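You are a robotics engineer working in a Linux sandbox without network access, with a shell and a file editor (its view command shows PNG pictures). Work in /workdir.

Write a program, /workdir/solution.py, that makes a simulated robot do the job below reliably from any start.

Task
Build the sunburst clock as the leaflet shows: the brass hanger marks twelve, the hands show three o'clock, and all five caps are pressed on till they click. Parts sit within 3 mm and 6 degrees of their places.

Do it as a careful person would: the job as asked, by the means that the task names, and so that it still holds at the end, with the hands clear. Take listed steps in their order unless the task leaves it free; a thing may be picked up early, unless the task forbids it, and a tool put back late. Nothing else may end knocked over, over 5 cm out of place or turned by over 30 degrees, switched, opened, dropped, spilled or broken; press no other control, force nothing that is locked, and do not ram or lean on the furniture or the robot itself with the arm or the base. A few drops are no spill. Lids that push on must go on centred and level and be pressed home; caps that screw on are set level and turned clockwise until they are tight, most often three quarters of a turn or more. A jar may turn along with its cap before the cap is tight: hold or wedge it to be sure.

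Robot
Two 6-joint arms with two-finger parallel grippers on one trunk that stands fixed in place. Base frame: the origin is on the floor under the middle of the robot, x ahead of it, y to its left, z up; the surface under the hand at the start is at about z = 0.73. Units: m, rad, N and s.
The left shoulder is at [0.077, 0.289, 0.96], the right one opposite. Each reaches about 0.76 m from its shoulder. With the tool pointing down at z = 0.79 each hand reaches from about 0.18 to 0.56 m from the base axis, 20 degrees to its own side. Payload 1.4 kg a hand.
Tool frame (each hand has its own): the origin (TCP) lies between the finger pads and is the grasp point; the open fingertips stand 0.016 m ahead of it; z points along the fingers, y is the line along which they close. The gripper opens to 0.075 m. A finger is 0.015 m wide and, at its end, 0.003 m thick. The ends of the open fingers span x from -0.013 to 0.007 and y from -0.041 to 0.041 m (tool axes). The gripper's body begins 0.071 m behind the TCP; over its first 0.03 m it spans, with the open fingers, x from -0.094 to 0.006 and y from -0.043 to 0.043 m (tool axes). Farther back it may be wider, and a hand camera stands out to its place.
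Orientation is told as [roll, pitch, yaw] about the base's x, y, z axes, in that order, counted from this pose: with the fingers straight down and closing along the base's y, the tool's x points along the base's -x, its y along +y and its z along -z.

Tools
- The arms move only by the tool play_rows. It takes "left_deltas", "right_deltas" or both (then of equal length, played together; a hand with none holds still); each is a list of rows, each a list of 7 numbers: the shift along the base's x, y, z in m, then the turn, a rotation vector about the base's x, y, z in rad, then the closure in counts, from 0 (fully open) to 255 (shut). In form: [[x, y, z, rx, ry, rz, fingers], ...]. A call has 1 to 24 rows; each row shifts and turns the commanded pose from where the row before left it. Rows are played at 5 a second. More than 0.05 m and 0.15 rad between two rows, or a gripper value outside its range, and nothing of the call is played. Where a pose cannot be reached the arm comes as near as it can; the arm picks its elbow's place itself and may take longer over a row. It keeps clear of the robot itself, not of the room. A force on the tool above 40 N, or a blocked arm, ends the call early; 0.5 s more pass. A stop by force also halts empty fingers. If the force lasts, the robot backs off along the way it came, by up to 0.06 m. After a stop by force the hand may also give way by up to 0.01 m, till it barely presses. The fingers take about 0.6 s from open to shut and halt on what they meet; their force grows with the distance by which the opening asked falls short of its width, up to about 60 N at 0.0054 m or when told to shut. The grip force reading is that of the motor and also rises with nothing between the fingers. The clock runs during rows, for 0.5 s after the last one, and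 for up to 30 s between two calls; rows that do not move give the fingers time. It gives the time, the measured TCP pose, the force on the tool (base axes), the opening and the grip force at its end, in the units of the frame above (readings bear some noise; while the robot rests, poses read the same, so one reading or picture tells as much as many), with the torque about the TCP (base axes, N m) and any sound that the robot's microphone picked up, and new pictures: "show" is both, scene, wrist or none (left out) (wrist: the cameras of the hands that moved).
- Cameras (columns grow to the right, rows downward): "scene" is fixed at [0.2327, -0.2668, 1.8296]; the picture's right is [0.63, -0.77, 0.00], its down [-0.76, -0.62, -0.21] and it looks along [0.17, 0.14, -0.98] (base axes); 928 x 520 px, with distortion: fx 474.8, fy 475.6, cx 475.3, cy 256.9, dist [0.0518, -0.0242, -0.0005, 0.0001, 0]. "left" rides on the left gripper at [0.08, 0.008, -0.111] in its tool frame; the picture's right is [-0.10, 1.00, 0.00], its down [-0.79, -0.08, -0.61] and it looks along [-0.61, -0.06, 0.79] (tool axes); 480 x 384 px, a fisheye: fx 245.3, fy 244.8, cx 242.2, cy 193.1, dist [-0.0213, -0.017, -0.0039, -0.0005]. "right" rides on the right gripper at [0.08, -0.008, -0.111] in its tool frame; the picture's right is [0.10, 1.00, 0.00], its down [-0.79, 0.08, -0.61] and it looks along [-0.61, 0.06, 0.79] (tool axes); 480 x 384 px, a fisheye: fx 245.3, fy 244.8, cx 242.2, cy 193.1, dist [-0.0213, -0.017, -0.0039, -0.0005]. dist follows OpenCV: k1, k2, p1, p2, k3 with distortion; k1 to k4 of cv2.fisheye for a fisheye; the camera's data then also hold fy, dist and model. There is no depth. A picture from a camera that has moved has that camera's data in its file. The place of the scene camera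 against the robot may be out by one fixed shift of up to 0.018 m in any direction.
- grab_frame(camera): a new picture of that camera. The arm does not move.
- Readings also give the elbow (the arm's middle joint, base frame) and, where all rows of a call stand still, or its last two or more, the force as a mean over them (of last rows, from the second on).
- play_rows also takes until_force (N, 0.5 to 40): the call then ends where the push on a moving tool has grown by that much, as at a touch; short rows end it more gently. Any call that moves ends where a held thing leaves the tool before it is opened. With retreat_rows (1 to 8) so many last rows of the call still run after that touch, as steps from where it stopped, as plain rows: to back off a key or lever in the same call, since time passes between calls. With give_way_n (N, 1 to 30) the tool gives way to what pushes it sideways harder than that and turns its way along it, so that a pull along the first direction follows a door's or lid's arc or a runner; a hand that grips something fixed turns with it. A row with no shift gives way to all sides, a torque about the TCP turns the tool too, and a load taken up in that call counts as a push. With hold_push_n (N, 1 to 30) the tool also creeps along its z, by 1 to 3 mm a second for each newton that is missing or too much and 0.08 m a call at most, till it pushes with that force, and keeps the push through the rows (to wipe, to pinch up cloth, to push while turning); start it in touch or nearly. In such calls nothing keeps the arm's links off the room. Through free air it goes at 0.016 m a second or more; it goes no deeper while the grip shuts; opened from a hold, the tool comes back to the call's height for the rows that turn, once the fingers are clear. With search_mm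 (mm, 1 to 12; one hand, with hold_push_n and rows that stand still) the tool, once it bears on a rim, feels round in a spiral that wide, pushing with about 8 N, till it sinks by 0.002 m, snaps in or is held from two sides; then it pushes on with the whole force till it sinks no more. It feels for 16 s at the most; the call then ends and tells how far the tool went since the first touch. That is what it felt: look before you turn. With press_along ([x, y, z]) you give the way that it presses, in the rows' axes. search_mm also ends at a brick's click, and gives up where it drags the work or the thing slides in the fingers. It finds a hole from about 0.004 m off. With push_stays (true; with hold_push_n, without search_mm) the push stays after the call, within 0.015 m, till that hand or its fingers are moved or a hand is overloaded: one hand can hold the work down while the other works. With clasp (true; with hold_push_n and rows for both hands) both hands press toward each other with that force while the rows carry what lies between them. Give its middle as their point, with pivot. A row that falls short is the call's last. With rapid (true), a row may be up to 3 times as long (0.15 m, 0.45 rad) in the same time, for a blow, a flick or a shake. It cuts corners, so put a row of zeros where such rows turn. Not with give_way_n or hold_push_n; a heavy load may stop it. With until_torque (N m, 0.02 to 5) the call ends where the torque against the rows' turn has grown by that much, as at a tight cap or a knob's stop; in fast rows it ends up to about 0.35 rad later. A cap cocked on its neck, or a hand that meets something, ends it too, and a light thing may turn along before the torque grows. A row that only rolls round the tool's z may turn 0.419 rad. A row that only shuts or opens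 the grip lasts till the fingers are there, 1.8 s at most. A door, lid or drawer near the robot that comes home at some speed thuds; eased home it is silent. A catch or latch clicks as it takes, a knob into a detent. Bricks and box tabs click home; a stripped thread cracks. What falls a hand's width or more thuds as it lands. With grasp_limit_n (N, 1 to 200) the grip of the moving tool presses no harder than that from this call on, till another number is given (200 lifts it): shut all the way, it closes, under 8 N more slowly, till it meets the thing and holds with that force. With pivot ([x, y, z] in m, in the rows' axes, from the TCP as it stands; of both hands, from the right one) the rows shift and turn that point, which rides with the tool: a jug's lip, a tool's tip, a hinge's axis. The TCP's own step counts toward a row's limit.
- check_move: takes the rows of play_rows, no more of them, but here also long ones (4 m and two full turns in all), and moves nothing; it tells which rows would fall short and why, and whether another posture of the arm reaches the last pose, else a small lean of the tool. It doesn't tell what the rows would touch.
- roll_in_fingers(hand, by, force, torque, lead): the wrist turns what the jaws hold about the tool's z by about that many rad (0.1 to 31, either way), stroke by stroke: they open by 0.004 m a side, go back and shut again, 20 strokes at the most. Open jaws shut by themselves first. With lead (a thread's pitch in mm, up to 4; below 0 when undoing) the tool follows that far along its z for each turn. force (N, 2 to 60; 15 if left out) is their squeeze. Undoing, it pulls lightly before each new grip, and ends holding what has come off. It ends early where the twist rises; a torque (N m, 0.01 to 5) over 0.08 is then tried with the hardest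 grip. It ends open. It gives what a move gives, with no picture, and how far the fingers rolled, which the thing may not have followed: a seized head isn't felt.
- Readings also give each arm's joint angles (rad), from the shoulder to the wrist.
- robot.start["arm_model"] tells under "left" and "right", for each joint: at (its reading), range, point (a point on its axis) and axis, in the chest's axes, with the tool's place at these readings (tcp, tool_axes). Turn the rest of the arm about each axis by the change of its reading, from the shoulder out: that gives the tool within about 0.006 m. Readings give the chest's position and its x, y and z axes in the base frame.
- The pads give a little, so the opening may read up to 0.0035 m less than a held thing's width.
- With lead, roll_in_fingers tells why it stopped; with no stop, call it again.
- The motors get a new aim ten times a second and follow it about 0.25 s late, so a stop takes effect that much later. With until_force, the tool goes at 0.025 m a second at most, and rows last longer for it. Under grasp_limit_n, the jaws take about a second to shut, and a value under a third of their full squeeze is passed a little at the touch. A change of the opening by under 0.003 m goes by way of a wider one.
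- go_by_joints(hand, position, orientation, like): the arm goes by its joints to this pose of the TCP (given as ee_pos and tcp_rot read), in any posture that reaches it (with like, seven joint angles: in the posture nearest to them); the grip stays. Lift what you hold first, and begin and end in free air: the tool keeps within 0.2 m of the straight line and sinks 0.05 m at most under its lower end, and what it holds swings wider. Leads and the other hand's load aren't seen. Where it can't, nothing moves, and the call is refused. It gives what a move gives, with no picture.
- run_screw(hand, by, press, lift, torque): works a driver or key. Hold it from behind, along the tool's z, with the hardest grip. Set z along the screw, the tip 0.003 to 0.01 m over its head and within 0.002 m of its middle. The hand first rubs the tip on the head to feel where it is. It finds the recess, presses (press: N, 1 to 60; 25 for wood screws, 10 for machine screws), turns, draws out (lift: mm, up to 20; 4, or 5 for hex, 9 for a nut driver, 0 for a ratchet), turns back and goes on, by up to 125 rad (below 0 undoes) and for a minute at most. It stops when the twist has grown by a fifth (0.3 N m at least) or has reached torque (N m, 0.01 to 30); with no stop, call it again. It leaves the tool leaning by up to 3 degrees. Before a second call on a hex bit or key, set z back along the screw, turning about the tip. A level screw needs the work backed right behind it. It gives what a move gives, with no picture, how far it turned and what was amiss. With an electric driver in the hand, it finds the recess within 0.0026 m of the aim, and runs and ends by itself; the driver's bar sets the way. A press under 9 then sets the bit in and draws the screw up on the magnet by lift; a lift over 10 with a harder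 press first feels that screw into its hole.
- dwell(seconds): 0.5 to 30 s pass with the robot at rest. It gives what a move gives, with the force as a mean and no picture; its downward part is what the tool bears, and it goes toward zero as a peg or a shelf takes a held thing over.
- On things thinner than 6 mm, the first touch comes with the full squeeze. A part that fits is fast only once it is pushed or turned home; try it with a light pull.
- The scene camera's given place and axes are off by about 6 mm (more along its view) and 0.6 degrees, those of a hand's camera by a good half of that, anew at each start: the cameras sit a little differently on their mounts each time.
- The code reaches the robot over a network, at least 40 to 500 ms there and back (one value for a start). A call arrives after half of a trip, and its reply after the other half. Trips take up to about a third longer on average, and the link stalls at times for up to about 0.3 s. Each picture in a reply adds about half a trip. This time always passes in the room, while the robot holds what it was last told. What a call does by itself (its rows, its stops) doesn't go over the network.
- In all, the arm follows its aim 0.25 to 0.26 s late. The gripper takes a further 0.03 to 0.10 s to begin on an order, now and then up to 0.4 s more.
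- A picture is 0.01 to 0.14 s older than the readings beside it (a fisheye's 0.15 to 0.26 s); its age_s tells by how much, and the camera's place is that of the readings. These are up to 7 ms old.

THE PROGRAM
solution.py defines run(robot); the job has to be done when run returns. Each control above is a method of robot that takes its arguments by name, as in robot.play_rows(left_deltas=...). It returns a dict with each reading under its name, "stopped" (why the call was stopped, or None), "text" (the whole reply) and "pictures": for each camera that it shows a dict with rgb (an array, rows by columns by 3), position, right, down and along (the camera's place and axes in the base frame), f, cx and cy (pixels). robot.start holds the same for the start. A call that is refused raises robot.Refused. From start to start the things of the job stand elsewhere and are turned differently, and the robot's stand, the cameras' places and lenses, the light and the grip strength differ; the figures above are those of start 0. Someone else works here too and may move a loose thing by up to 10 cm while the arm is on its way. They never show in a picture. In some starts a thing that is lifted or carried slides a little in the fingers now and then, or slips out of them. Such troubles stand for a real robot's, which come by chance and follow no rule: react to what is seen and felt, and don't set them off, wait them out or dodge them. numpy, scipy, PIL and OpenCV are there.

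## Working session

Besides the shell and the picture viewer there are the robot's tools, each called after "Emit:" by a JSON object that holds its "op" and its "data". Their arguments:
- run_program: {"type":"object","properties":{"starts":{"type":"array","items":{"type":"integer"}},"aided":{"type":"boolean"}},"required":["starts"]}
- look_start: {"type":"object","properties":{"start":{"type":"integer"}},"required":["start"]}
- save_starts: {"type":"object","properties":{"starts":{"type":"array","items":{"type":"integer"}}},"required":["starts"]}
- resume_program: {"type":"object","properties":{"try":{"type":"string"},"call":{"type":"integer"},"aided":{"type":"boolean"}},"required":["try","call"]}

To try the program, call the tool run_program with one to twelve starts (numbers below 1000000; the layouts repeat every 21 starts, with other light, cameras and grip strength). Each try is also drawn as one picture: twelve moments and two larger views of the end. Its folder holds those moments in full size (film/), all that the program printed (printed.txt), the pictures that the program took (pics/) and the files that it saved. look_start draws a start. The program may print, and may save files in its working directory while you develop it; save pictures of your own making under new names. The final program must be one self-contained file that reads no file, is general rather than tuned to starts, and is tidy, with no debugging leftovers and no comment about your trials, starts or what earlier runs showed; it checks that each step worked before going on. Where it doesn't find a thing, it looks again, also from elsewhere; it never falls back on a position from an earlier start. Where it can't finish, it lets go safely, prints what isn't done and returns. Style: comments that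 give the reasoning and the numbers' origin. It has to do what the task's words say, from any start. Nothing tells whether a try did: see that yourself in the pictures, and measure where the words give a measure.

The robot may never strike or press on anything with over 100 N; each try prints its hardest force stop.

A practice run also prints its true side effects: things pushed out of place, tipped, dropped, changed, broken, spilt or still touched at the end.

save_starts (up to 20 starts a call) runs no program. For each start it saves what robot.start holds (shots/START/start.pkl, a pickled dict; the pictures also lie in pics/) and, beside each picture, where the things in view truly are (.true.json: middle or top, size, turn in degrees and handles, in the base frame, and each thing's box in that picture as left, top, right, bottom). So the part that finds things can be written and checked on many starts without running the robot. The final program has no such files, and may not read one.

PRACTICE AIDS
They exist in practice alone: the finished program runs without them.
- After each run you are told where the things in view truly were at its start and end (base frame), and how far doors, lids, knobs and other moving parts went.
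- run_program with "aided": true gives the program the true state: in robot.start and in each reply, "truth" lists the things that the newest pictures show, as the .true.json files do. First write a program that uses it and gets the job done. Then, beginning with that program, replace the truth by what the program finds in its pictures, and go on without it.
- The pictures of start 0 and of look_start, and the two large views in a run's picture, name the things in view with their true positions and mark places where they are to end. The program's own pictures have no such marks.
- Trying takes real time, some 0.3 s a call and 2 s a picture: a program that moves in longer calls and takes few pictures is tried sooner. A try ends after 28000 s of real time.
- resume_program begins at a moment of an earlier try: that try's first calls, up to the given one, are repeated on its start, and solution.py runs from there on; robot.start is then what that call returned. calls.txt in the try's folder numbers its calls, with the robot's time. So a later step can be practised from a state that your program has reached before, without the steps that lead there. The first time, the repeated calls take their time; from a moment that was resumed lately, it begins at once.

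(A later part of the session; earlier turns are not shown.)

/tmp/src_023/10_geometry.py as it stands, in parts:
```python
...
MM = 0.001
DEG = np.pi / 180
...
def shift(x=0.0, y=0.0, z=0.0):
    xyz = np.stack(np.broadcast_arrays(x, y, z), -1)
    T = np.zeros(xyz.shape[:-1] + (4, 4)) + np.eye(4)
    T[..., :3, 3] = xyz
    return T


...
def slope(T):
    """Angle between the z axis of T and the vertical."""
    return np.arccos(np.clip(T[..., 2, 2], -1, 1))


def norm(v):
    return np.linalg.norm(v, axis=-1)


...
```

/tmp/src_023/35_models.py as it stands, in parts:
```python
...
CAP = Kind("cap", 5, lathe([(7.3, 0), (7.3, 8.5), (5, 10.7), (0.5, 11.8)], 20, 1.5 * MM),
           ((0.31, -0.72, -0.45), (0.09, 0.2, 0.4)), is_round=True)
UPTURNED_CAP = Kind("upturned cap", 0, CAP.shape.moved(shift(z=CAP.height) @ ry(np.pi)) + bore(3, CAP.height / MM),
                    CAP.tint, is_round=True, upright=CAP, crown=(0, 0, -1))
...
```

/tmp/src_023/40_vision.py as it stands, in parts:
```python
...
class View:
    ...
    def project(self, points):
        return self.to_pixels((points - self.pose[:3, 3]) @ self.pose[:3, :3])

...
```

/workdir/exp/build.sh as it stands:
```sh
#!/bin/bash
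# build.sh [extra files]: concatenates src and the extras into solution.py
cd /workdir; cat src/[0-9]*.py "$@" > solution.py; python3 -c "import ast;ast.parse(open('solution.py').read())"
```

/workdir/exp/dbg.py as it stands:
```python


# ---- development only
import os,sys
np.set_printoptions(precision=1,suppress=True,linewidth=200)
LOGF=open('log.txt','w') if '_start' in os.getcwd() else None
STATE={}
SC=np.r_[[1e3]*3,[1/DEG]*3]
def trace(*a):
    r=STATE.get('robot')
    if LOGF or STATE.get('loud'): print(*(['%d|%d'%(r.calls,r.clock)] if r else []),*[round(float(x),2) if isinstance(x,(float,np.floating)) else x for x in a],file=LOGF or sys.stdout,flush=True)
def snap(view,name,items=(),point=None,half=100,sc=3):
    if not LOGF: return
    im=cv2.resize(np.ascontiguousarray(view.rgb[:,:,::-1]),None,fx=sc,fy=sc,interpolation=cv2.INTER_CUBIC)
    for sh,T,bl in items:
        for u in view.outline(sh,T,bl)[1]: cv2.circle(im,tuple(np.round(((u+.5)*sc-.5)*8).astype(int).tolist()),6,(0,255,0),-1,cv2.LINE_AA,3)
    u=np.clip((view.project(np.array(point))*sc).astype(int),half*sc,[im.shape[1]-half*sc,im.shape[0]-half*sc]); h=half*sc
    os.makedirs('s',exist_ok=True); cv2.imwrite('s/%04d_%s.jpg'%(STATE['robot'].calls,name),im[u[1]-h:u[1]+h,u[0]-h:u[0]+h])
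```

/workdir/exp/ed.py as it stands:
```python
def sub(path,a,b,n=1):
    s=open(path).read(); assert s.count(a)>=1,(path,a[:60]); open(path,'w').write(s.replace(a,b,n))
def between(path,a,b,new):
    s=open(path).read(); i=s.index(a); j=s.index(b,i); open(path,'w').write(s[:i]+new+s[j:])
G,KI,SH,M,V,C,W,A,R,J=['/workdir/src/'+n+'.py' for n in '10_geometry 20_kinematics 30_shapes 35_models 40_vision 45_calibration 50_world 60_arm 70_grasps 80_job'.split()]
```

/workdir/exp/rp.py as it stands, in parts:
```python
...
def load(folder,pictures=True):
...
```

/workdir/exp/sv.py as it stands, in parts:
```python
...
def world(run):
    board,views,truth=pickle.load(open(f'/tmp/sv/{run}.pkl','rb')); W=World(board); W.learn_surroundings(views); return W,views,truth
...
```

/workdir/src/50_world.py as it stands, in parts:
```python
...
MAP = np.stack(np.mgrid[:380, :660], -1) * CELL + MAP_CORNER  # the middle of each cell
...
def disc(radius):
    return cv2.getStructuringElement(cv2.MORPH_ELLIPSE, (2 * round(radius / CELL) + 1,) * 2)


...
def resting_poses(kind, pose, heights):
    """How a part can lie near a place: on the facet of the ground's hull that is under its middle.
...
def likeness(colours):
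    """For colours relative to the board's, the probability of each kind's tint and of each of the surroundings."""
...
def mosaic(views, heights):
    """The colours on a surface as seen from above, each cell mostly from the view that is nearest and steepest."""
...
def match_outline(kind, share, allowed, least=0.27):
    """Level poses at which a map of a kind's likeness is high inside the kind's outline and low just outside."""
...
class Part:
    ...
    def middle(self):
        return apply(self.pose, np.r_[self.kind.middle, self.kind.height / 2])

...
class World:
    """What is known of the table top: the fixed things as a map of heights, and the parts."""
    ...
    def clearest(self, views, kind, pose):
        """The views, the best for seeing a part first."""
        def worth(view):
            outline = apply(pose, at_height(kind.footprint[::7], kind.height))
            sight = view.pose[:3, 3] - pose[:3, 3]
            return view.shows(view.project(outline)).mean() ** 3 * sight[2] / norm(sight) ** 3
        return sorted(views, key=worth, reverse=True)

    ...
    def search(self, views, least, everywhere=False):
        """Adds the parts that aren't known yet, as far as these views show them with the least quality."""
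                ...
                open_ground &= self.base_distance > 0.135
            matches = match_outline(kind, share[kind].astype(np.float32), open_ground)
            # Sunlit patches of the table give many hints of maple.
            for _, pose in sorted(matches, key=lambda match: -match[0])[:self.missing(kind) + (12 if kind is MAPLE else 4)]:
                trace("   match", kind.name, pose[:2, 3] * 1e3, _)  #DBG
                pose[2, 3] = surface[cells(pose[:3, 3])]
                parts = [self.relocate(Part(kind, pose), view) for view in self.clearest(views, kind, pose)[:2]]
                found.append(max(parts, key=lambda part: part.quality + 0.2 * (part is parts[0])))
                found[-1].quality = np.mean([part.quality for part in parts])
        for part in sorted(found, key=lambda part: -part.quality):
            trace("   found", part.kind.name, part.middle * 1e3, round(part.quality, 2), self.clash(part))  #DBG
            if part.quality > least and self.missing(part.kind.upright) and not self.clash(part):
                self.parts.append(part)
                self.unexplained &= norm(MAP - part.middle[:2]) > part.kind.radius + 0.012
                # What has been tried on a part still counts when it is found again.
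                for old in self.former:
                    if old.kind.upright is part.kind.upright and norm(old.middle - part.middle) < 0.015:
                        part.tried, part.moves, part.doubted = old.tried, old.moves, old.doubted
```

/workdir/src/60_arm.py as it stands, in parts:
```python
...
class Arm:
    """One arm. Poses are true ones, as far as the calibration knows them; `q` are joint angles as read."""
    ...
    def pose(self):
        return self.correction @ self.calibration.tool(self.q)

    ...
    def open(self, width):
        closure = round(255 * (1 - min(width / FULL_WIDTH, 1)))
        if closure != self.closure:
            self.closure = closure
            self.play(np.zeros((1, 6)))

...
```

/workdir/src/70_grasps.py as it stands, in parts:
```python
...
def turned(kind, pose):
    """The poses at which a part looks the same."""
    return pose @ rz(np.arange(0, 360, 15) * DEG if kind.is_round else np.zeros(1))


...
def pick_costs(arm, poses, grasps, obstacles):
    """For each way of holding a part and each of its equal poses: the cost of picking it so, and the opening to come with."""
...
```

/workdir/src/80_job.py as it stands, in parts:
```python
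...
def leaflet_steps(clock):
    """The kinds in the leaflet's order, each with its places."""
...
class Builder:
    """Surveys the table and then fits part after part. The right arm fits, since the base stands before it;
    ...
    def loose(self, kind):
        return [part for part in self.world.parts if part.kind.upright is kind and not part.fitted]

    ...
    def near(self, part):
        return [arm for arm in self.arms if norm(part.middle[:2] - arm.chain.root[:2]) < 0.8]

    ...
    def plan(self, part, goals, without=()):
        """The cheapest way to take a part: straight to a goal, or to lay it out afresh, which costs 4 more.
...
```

```bash
cd /workdir; exp/build.sh exp/dbg.py exp/rec.py; cd exp; export OMP_NUM_THREADS=1; (timeout 250 python3 mock.py 4 5 10 12 16 19 2>&1 | cut -c1-200 > /tmp/m1.txt) & 
cat > /tmp/two.py <<'E'
import sys; sys.path.insert(0,'/workdir/exp')
from sv import *
def tr(*a):
    if 'cap' in str(a[1]) or 'post' in a[0]: print(*[round(float(x),2) if isinstance(x,(float,np.floating)) else x for x in a])
S.trace=tr; np.set_printoptions(precision=0,suppress=True)
ims=[]
for run in sys.argv[1:]:
    W,views,truth=world(run); W.search(views,0.35)
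    P=shift(.655,-.072,.73)
    for v in W.clearest(views,CAP,P)[:3]:
        u=v.project(P[:3,3]+(0,0,.006)).astype(int); im=np.pad(v.rgb,((40,40),(40,40),(0,0)))[u[1]:u[1]+80,u[0]:u[0]+80,::-1]
        ims.append(cv2.resize(im,None,fx=4,fy=4,interpolation=cv2.INTER_CUBIC))
cv2.imwrite('/workdir/view/m.png',np.hstack(ims))
E
python3 /tmp/two.py 022_start9 | cut -c1-170; wait; cat /tmp/m1.txt
```

```text
   match cap [654.  82.] 0.82
   postures [654.  83. 736.] [42. 33. 44. 16. 46. 35. 52. 54. 62. 36. 18.]
   postures [660.  81. 736.] [38. 37. 43. 15. 15. 29. 39. 48. 61. 61. 14.]
   match cap [510.  48.] 0.8
   postures [513.  49. 745.] [78. 78. 53. 47. 30. 67. 57. 63. 51. 54. 46.]
   postures [513.  49. 745.] [83. 83. 60. 56. 30. 32. 57. 58. 69. 75. 54.]
   match cap [406. 286.] 0.78
   postures [406. 283. 736.] [65. 65. 47. 73. 68. 54. 65. 64. 50. 38. 75.]
   postures [406. 283. 736.] [81. 81. 59. 59. 32. 69. 54. 68. 55. 44. 58.]
   match cap [644. -76.] 0.66
   postures [650. -73. 736.] [65. 65. 61. 57. 59. 62. 64. 67. 65. 63. 55.]
   postures [649. -72. 736.] [64. 64. 63. 47. 55. 54. 39. 41. 67. 54. 53.]
   match cap [658. -74.] 0.66
   postures [650. -73. 736.] [65. 64. 61. 57. 60. 62. 64. 65. 66. 63. 55.]
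   postures [663. -73. 736.] [41. 41. 37. 28. 17. 14. 29. 30. 47. 49. 50.]
   match cap [680. 254.] 0.52
   postures [676. 261. 736.] [38. 39. 22. 30. 36. 37. 37. 38. 32. 29. 34.]
   match cap [628. 422.] 0.51
   postures [624. 421. 736.] [39. 37. 33. 15. 10.  7. 25.  8. 10. 41. 36.]
   match cap [572. 338.] 0.45
   match cap [670. 398.] 0.45
   found cap [513.  49. 745.] 0.8 False
   found cap [407. 285. 736.] 0.78 False
   found cap [646. -74. 736.] 0.62 False
   found cap [655.  81. 736.] 0.52 False
   found cap [646. -74. 736.] 0.49 True
   found cap [630. 421. 736.] 0.32 False
   found cap [577. 333. 736.] 0.27 False
   found cap [676. 261. 736.] 0.25 False
   found cap [671. 395. 736.] 0.06 False
SHOVE padauk wedge [ 680. -483.  736.] right risk 6.81 gain 5.42 [-20.  23.   0.] 11.0 lean 45.0 1.81
SHOVE walnut wedge [666. -23. 736.] right risk inf gain 8.66 [14.  7. 53.] 11.0 lean 50.0 1.94
SHOVE rosette [ 649. -143.  734.] right risk inf gain 12.43 [  0. -50.   0.] 11.0 lean 30.0 0.88
4 calls 588 clock 1520 cpu 18  r2F r1F l6L r2FS r5L r1F r1F r2F r3F r5L r1F r1F r1F r4F r5L r1FS l8L r2F l5L l4L r1F r4L r1F l5L r2F l5L r2FS r5L r1F r2F r4F l5L r2F
SHOVE maple wedge [ 687. -550.  737.] right risk inf gain 4.72 [-11.   6. -44.] 11.0 lean 50.0 2.78
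SHOVE maple wedge [ 668. -539.  740.] right risk 10.97 gain 2.33 [ 5. 50.  0.] 11.0 lean 40.0 1.49
SHOVE maple wedge [ 673. -490.  737.] right risk 7.49 gain -0.53 [ 12. -28. -29.] 11.0 lean 40.0 1.51
SHOVE maple wedge [ 683. -512.  737.] right risk 6.24 gain 3.95 [-6. 35.  0.] 11.0 lean 45.0 1.65
5 calls 618 clock 1603 cpu 21  r2F r1F r2F r5L r1F r1F r4F l6L r2FSSSS r6L r2F r9L r2F r1F r4F r2F l5L r2F l5L r2F r1F l5L l4L l4L r1F r4L r1F r5L r1F r1F r2F r6L r1F r7L r1F
SHOVE padauk wedge [683.  26. 737.] right risk inf gain 9.62 [-30.  46.   0.] 11.0 lean 55.0 2.42
SHOVE padauk wedge [654.  72. 740.] right risk 7.09 gain 4.83 [-4. 20.  0.] 11.0 lean 50.0 1.93
10 calls 562 clock 1444 cpu 19  r1F r1F r1FSS l7L r1F r1F r2F r4L r1F r5L r1F r1F r1F r2F l5L r2F r4L r4L r4L r1F r4L r1F l5L r1F r8L r4L r1F r2F r3F r7L r1F r10L r4L r1F
SHOVE padauk wedge [ 664. -570.  736.] right risk 9.29 gain 3.22 [ 3. 55.  0.] 11.0 lean 35.0 1.15
SHOVE maple wedge [677.  50. 737.] right risk 9.12 gain 5.95 [-26.   3. -25.] 11.0 lean 50.0 2.16
SHOVE walnut wedge [ 653. -433.  739.] right risk 8.13 gain 8.37 [-56.  22.   0.] 11.0 lean 25.0 0.69
12 calls 526 clock 1363 cpu 18  r1F r1F l5L r1FS r9L r1F r1F r5L r1F l6L r1FS r7L r1F r1F r1F r1FS r2F r1F r4L r4L r1F r5L r1F r5L r1F r5L r1F r1F r3F l5L r1F
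SHOVE maple wedge [ 681. -591.  737.] right risk 11.9 gain 8.87 [-11. 109.   0.] 6.0 lean 45.0 7.08
16 calls 659 clock 1699 cpu 13  r1F r1F r1F l5L r2F l5L r2F r5L r1F l7L r2FS r6L r1F r1F r4F r1F r4F r2F l6L r2F r16L r1F r4L r4L r1F r4L r4L r1F r5L r1F l5L r2F r1F r2F r4F l5L r1F
SHOVE walnut wedge [ 643. -238.  740.] right risk inf gain 13.79 [-12.   6. -49.] 11.0 lean 25.0 0.65
SHOVE rosette [ 739. -446.  733.] right risk inf gain 14.29 [-97. -40.   0.] 6.0 lean 50.0 8.69
19 calls 596 clock 1524 cpu 15  r1F r1F r3F r5L r1F r1F r1F l5L r2F r6L r1F r2F r4F l5L r2F l5L r2F r4FS r5L r1F r1F r5L r4L r1F r5L r1F l5L r2FS r5L r1F r2F r4F r5L r1F
```

View /workdir/view/m.png

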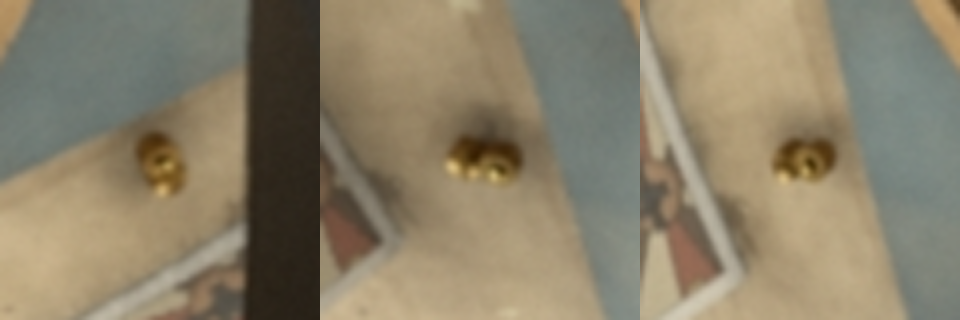

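```bash
cd /workdir; cat > /tmp/e3.py <<'E'
from ed import *
between(J,'''                ends = [(resting_poses(kind, frame, heights)''','''                nearer =''','''                pose = (resting_poses(kind, short @ frames[n], heights) or [frames[n]])[0]
                after = min(pick_costs(arm, turned(kind, pose), self.tables[kind], obstacles)[0].min(initial=15) for arm in self.near(part))
''')
E
PYTHONPATH=exp python3 /tmp/e3.py; exp/build.sh exp/dbg.py exp/rec.py; cd exp; export OMP_NUM_THREADS=1; ls /tmp/sv | grep "start9\."; sed -i 's/W.search(views,0.35)$/S.trace=lambda *a:0; W.search(views,0.35); S.trace=tr; print([(p.kind.name,p.middle*1e3) for p in W.parts if p.kind.upright is CAP]); W.search(views,0.35)/' /tmp/two.py; python3 /tmp/two.py $(ls /tmp/sv | grep "start9\." | sed 's/.pkl//') | cut -c1-200
```

```text
019_start9.pkl
020_start9.pkl
022_start9.pkl
[('cap', array([513.,  50., 745.])), ('cap', array([407., 284., 736.])), ('cap', array([655.,  82., 736.])), ('cap', array([647., -73., 736.]))]
   match cap [658. -74.] 0.66
   postures [657. -73. 736.] [60. 59. 51. 51. 60. 59. 62. 67. 61. 58. 42.]
   postures [650. -70. 736.] [71. 71. 64. 42. 54. 25. 20. 47. 66. 73. 66.]
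   match cap [630. 422.] 0.52
   postures [624. 422. 736.] [43. 44.  3. 11.  9.  5.  1.  2.  8. 40.  9.]
   match cap [680. 254.] 0.51
   match cap [670. 398.] 0.47
   match cap [572. 338.] 0.46
   postures [577. 334. 736.] [30. 29. 22. 20. 35. 28. 27. 29. 32. 17. 26.]
   found cap [655. -73. 736.] 0.58 True
   found cap [624. 421. 736.] 0.33 False
   found cap [577. 334. 736.] 0.29 False
   found cap [670. 395. 736.] 0.07 False
   found cap [677. 253. 736.] 0.07 False
[('cap', array([514.,  49., 745.])), ('cap', array([409., 284., 736.])), ('cap', array([648., -75., 736.])), ('cap', array([657.,  81., 736.]))]
   match cap [658. -76.] 0.66
   postures [657. -74. 736.] [59. 59. 45. 50. 52. 53. 66. 69. 69. 61. 50.]
   postures [663. -73. 736.] [57. 51. 44. 42. 25. 20. 34. 36. 64. 58. 51.]
   match cap [632. 422.] 0.52
   match cap [682. 252.] 0.51
   match cap [672. 396.] 0.45
   match cap [574. 338.] 0.44
   found cap [659. -74. 736.] 0.63 False
   found cap [577. 335. 736.] 0.26 False
   found cap [633. 420. 736.] 0.13 False
   found cap [671. 393. 736.] 0.09 False
   found cap [680. 252. 736.] 0.07 False
[('cap', array([513.,  49., 745.])), ('cap', array([407., 285., 736.])), ('cap', array([646., -74., 736.])), ('cap', array([655.,  81., 736.]))]
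   match cap [658. -74.] 0.66
   postures [650. -73. 736.] [62. 62. 37. 53. 51. 49. 41. 56. 43. 66. 47.]
   postures [663. -72. 736.] [48. 48. 40. 32. 20. 13. 29. 29. 60. 49. 53.]
   match cap [680. 254.] 0.52
   postures [676. 261. 736.] [38. 39. 22. 30. 36. 37. 37. 38. 32. 29. 34.]
   match cap [628. 422.] 0.51
   postures [624. 421. 736.] [39. 37. 33. 15. 10.  7. 25.  8. 10. 41. 36.]
   match cap [572. 338.] 0.45
   match cap [670. 398.] 0.45
   found cap [650. -73. 736.] 0.61 True
   found cap [630. 421. 736.] 0.32 False
   found cap [577. 333. 736.] 0.27 False
   found cap [676. 261. 736.] 0.25 False
   found cap [671. 395. 736.] 0.06 False
```

```bash
cd /workdir/exp; export OMP_NUM_THREADS=1; cat > /tmp/dbl.py <<'E'
import sys; sys.path.insert(0,'/workdir/exp')
from sv import *
def one(run):
    board,views,truth=pickle.load(open(f'/tmp/sv/{run}.pkl','rb')); W=World(board)
    colours,seen=mosaic(views,W.ground+.01); share=likeness(colours)[CAP]; share=np.maximum(share,0.7*cv2.dilate(share,disc(2*MM)))
    M=match_outline(CAP,share.astype(np.float32),seen&(W.base_distance>.135)&(W.board_depth>-.1)&(abs(MAP[...,1]+.1)<.55))
    out=[]
    for i,(s,p) in enumerate(M):
        for t,q in M[:i]:
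            if norm(p[:2,3]-q[:2,3])<.022 and min(s,t)>.4: out.append('(%d,%d) %.2f %.2f d%d'%(*p[:2,3]*1e3,s,t,norm(p[:2,3]-q[:2,3])*1e3))
    return run,out
runs=sorted(os.path.basename(f)[:-4] for f in glob.glob('/tmp/sv/*.pkl'))
with mp.Pool(2) as P:
    for r,o in P.imap(one,runs):
        if o: print(r,o[:5])
print(len(runs))
E
timeout 200 python3 /tmp/dbl.py | cut -c1-200
```

```text
019_start9 ['(644,-75) 0.65 0.66 d14']
020_start12 ['(628,-8) 0.42 0.73 d12']
020_start8 ['(632,-170) 0.64 0.70 d11']
020_start9 ['(658,-75) 0.66 0.69 d14']
022_start9 ['(658,-73) 0.66 0.66 d14']
42
```

```bash
cd /workdir; cat > /tmp/e4.py <<'E'
from ed import *
sub(W,'''                found[-1].quality = np.mean([part.quality for part in parts])
''','''                found[-1].quality = np.mean([part.quality for part in parts])
                # The fit slides from a cap to one that touches it, so the map tells their places better.
                if kind is CAP and any(score > 0.55 and 13 * MM < norm((other - pose)[:2, 3]) < 20 * MM for score, other in matches):
                    found[-1].pose = shift(*(pose - found[-1].pose)[:2, 3]) @ found[-1].pose
''')
E
PYTHONPATH=exp python3 /tmp/e4.py; exp/build.sh exp/dbg.py exp/rec.py; cd exp; export OMP_NUM_THREADS=1; timeout 100 python3 sv.py 019_start9 020_start9 022_start9 020_start8 | cut -c1-200
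cat > /tmp/tw.py <<'E'
import sys; sys.path.insert(0,'/workdir/exp')
from sv import *
W,views,truth=world('022_start9'); W.search(views,.35)
import rp
class R: pass
r=R(); r.start=rp.load('/workdir/runs/022_start9')[0][2]; r.Refused=KeyError
B=Builder(r); B.world=W; B.active=B.arms[0]
steps=leaflet_steps(W.clock); goals=steps[3][1]
np.set_printoptions(precision=0,suppress=True)
for k in (CAP,UPTURNED_CAP):
  for p in B.loose(CAP):
    if abs(p.middle[1]+.073)<.02:
        if p.middle[0]<.652: p.kind=k
        pl=B.plan(p,goals); print(p.kind.name,p.middle*1e3,round(pl.cost,1),round(pl.risk,1),pl.arm and (pl.arm.side,round(180-slope(pl.grasp)/DEG),(p.pose@pl.grasp)[:3,1]*10,pl.fine))
E
python3 /tmp/tw.py
```

```text
19_9          |  | (644,-75)0.63 (658,-73)0.62 (512,49)0.79 (655,81)0.65 (406,283)0.71
20_9         off cap(663,-73) d6 dz0 q0.56 |  | (644,-75)0.57 (658,-75)0.56 (514,49)0.83 (656,80)0.54 (408,283)0.70
22_9          | cap0.49 | (644,-75)0.62 (658,-73)0.49 (512,48)0.80 (655,80)0.52 (407,285)0.78
20_8          |  | (330,-177)0.79 (626,-172)0.78 (410,-35)0.88 (308,39)0.59 (473,227)0.58
cap [644. -76. 736.] 6.3 2.3 ('right', 35, array([ 0., 10.,  2.]), np.False_)
cap [658. -74. 736.] 7.2 3.2 ('right', 35, array([ 0., 10.,  2.]), np.False_)
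upturned cap [644. -76. 736.] 6.5 2.5 ('right', 40, array([ 3., 10.,  0.]), np.True_)
cap [658. -74. 736.] 7.2 3.2 ('right', 35, array([ 0., 10.,  2.]), np.False_)
```

```bash
cd /workdir; cat > exp/cap.py <<'E'


# ---- development only: ends a try that takes too long
_play, _trace = Arm.play, trace
def trace(*a):
    if a[0] == 'DONE': STATE['done'] = STATE['robot'].clock
    _trace(*a)
def play(self, rows, **o):
    if STATE['robot'].clock > min(2700, STATE.get('done', -250) + 750): raise SystemExit('time')
    return _play(self, rows, **o)
Arm.play = play
E
exp/build.sh exp/dbg.py exp/cap.py exp/rec.py; rm -rf /tmp/src_024; cp -r src /tmp/src_024; df -h /workdir | tail -1; free -m | head -2
```

```text
/dev/vda        252G  6.0G   76G   8% /
               total        used        free      shared  buff/cache   available
Mem:            3984         397        2766          13        1075        3587
```

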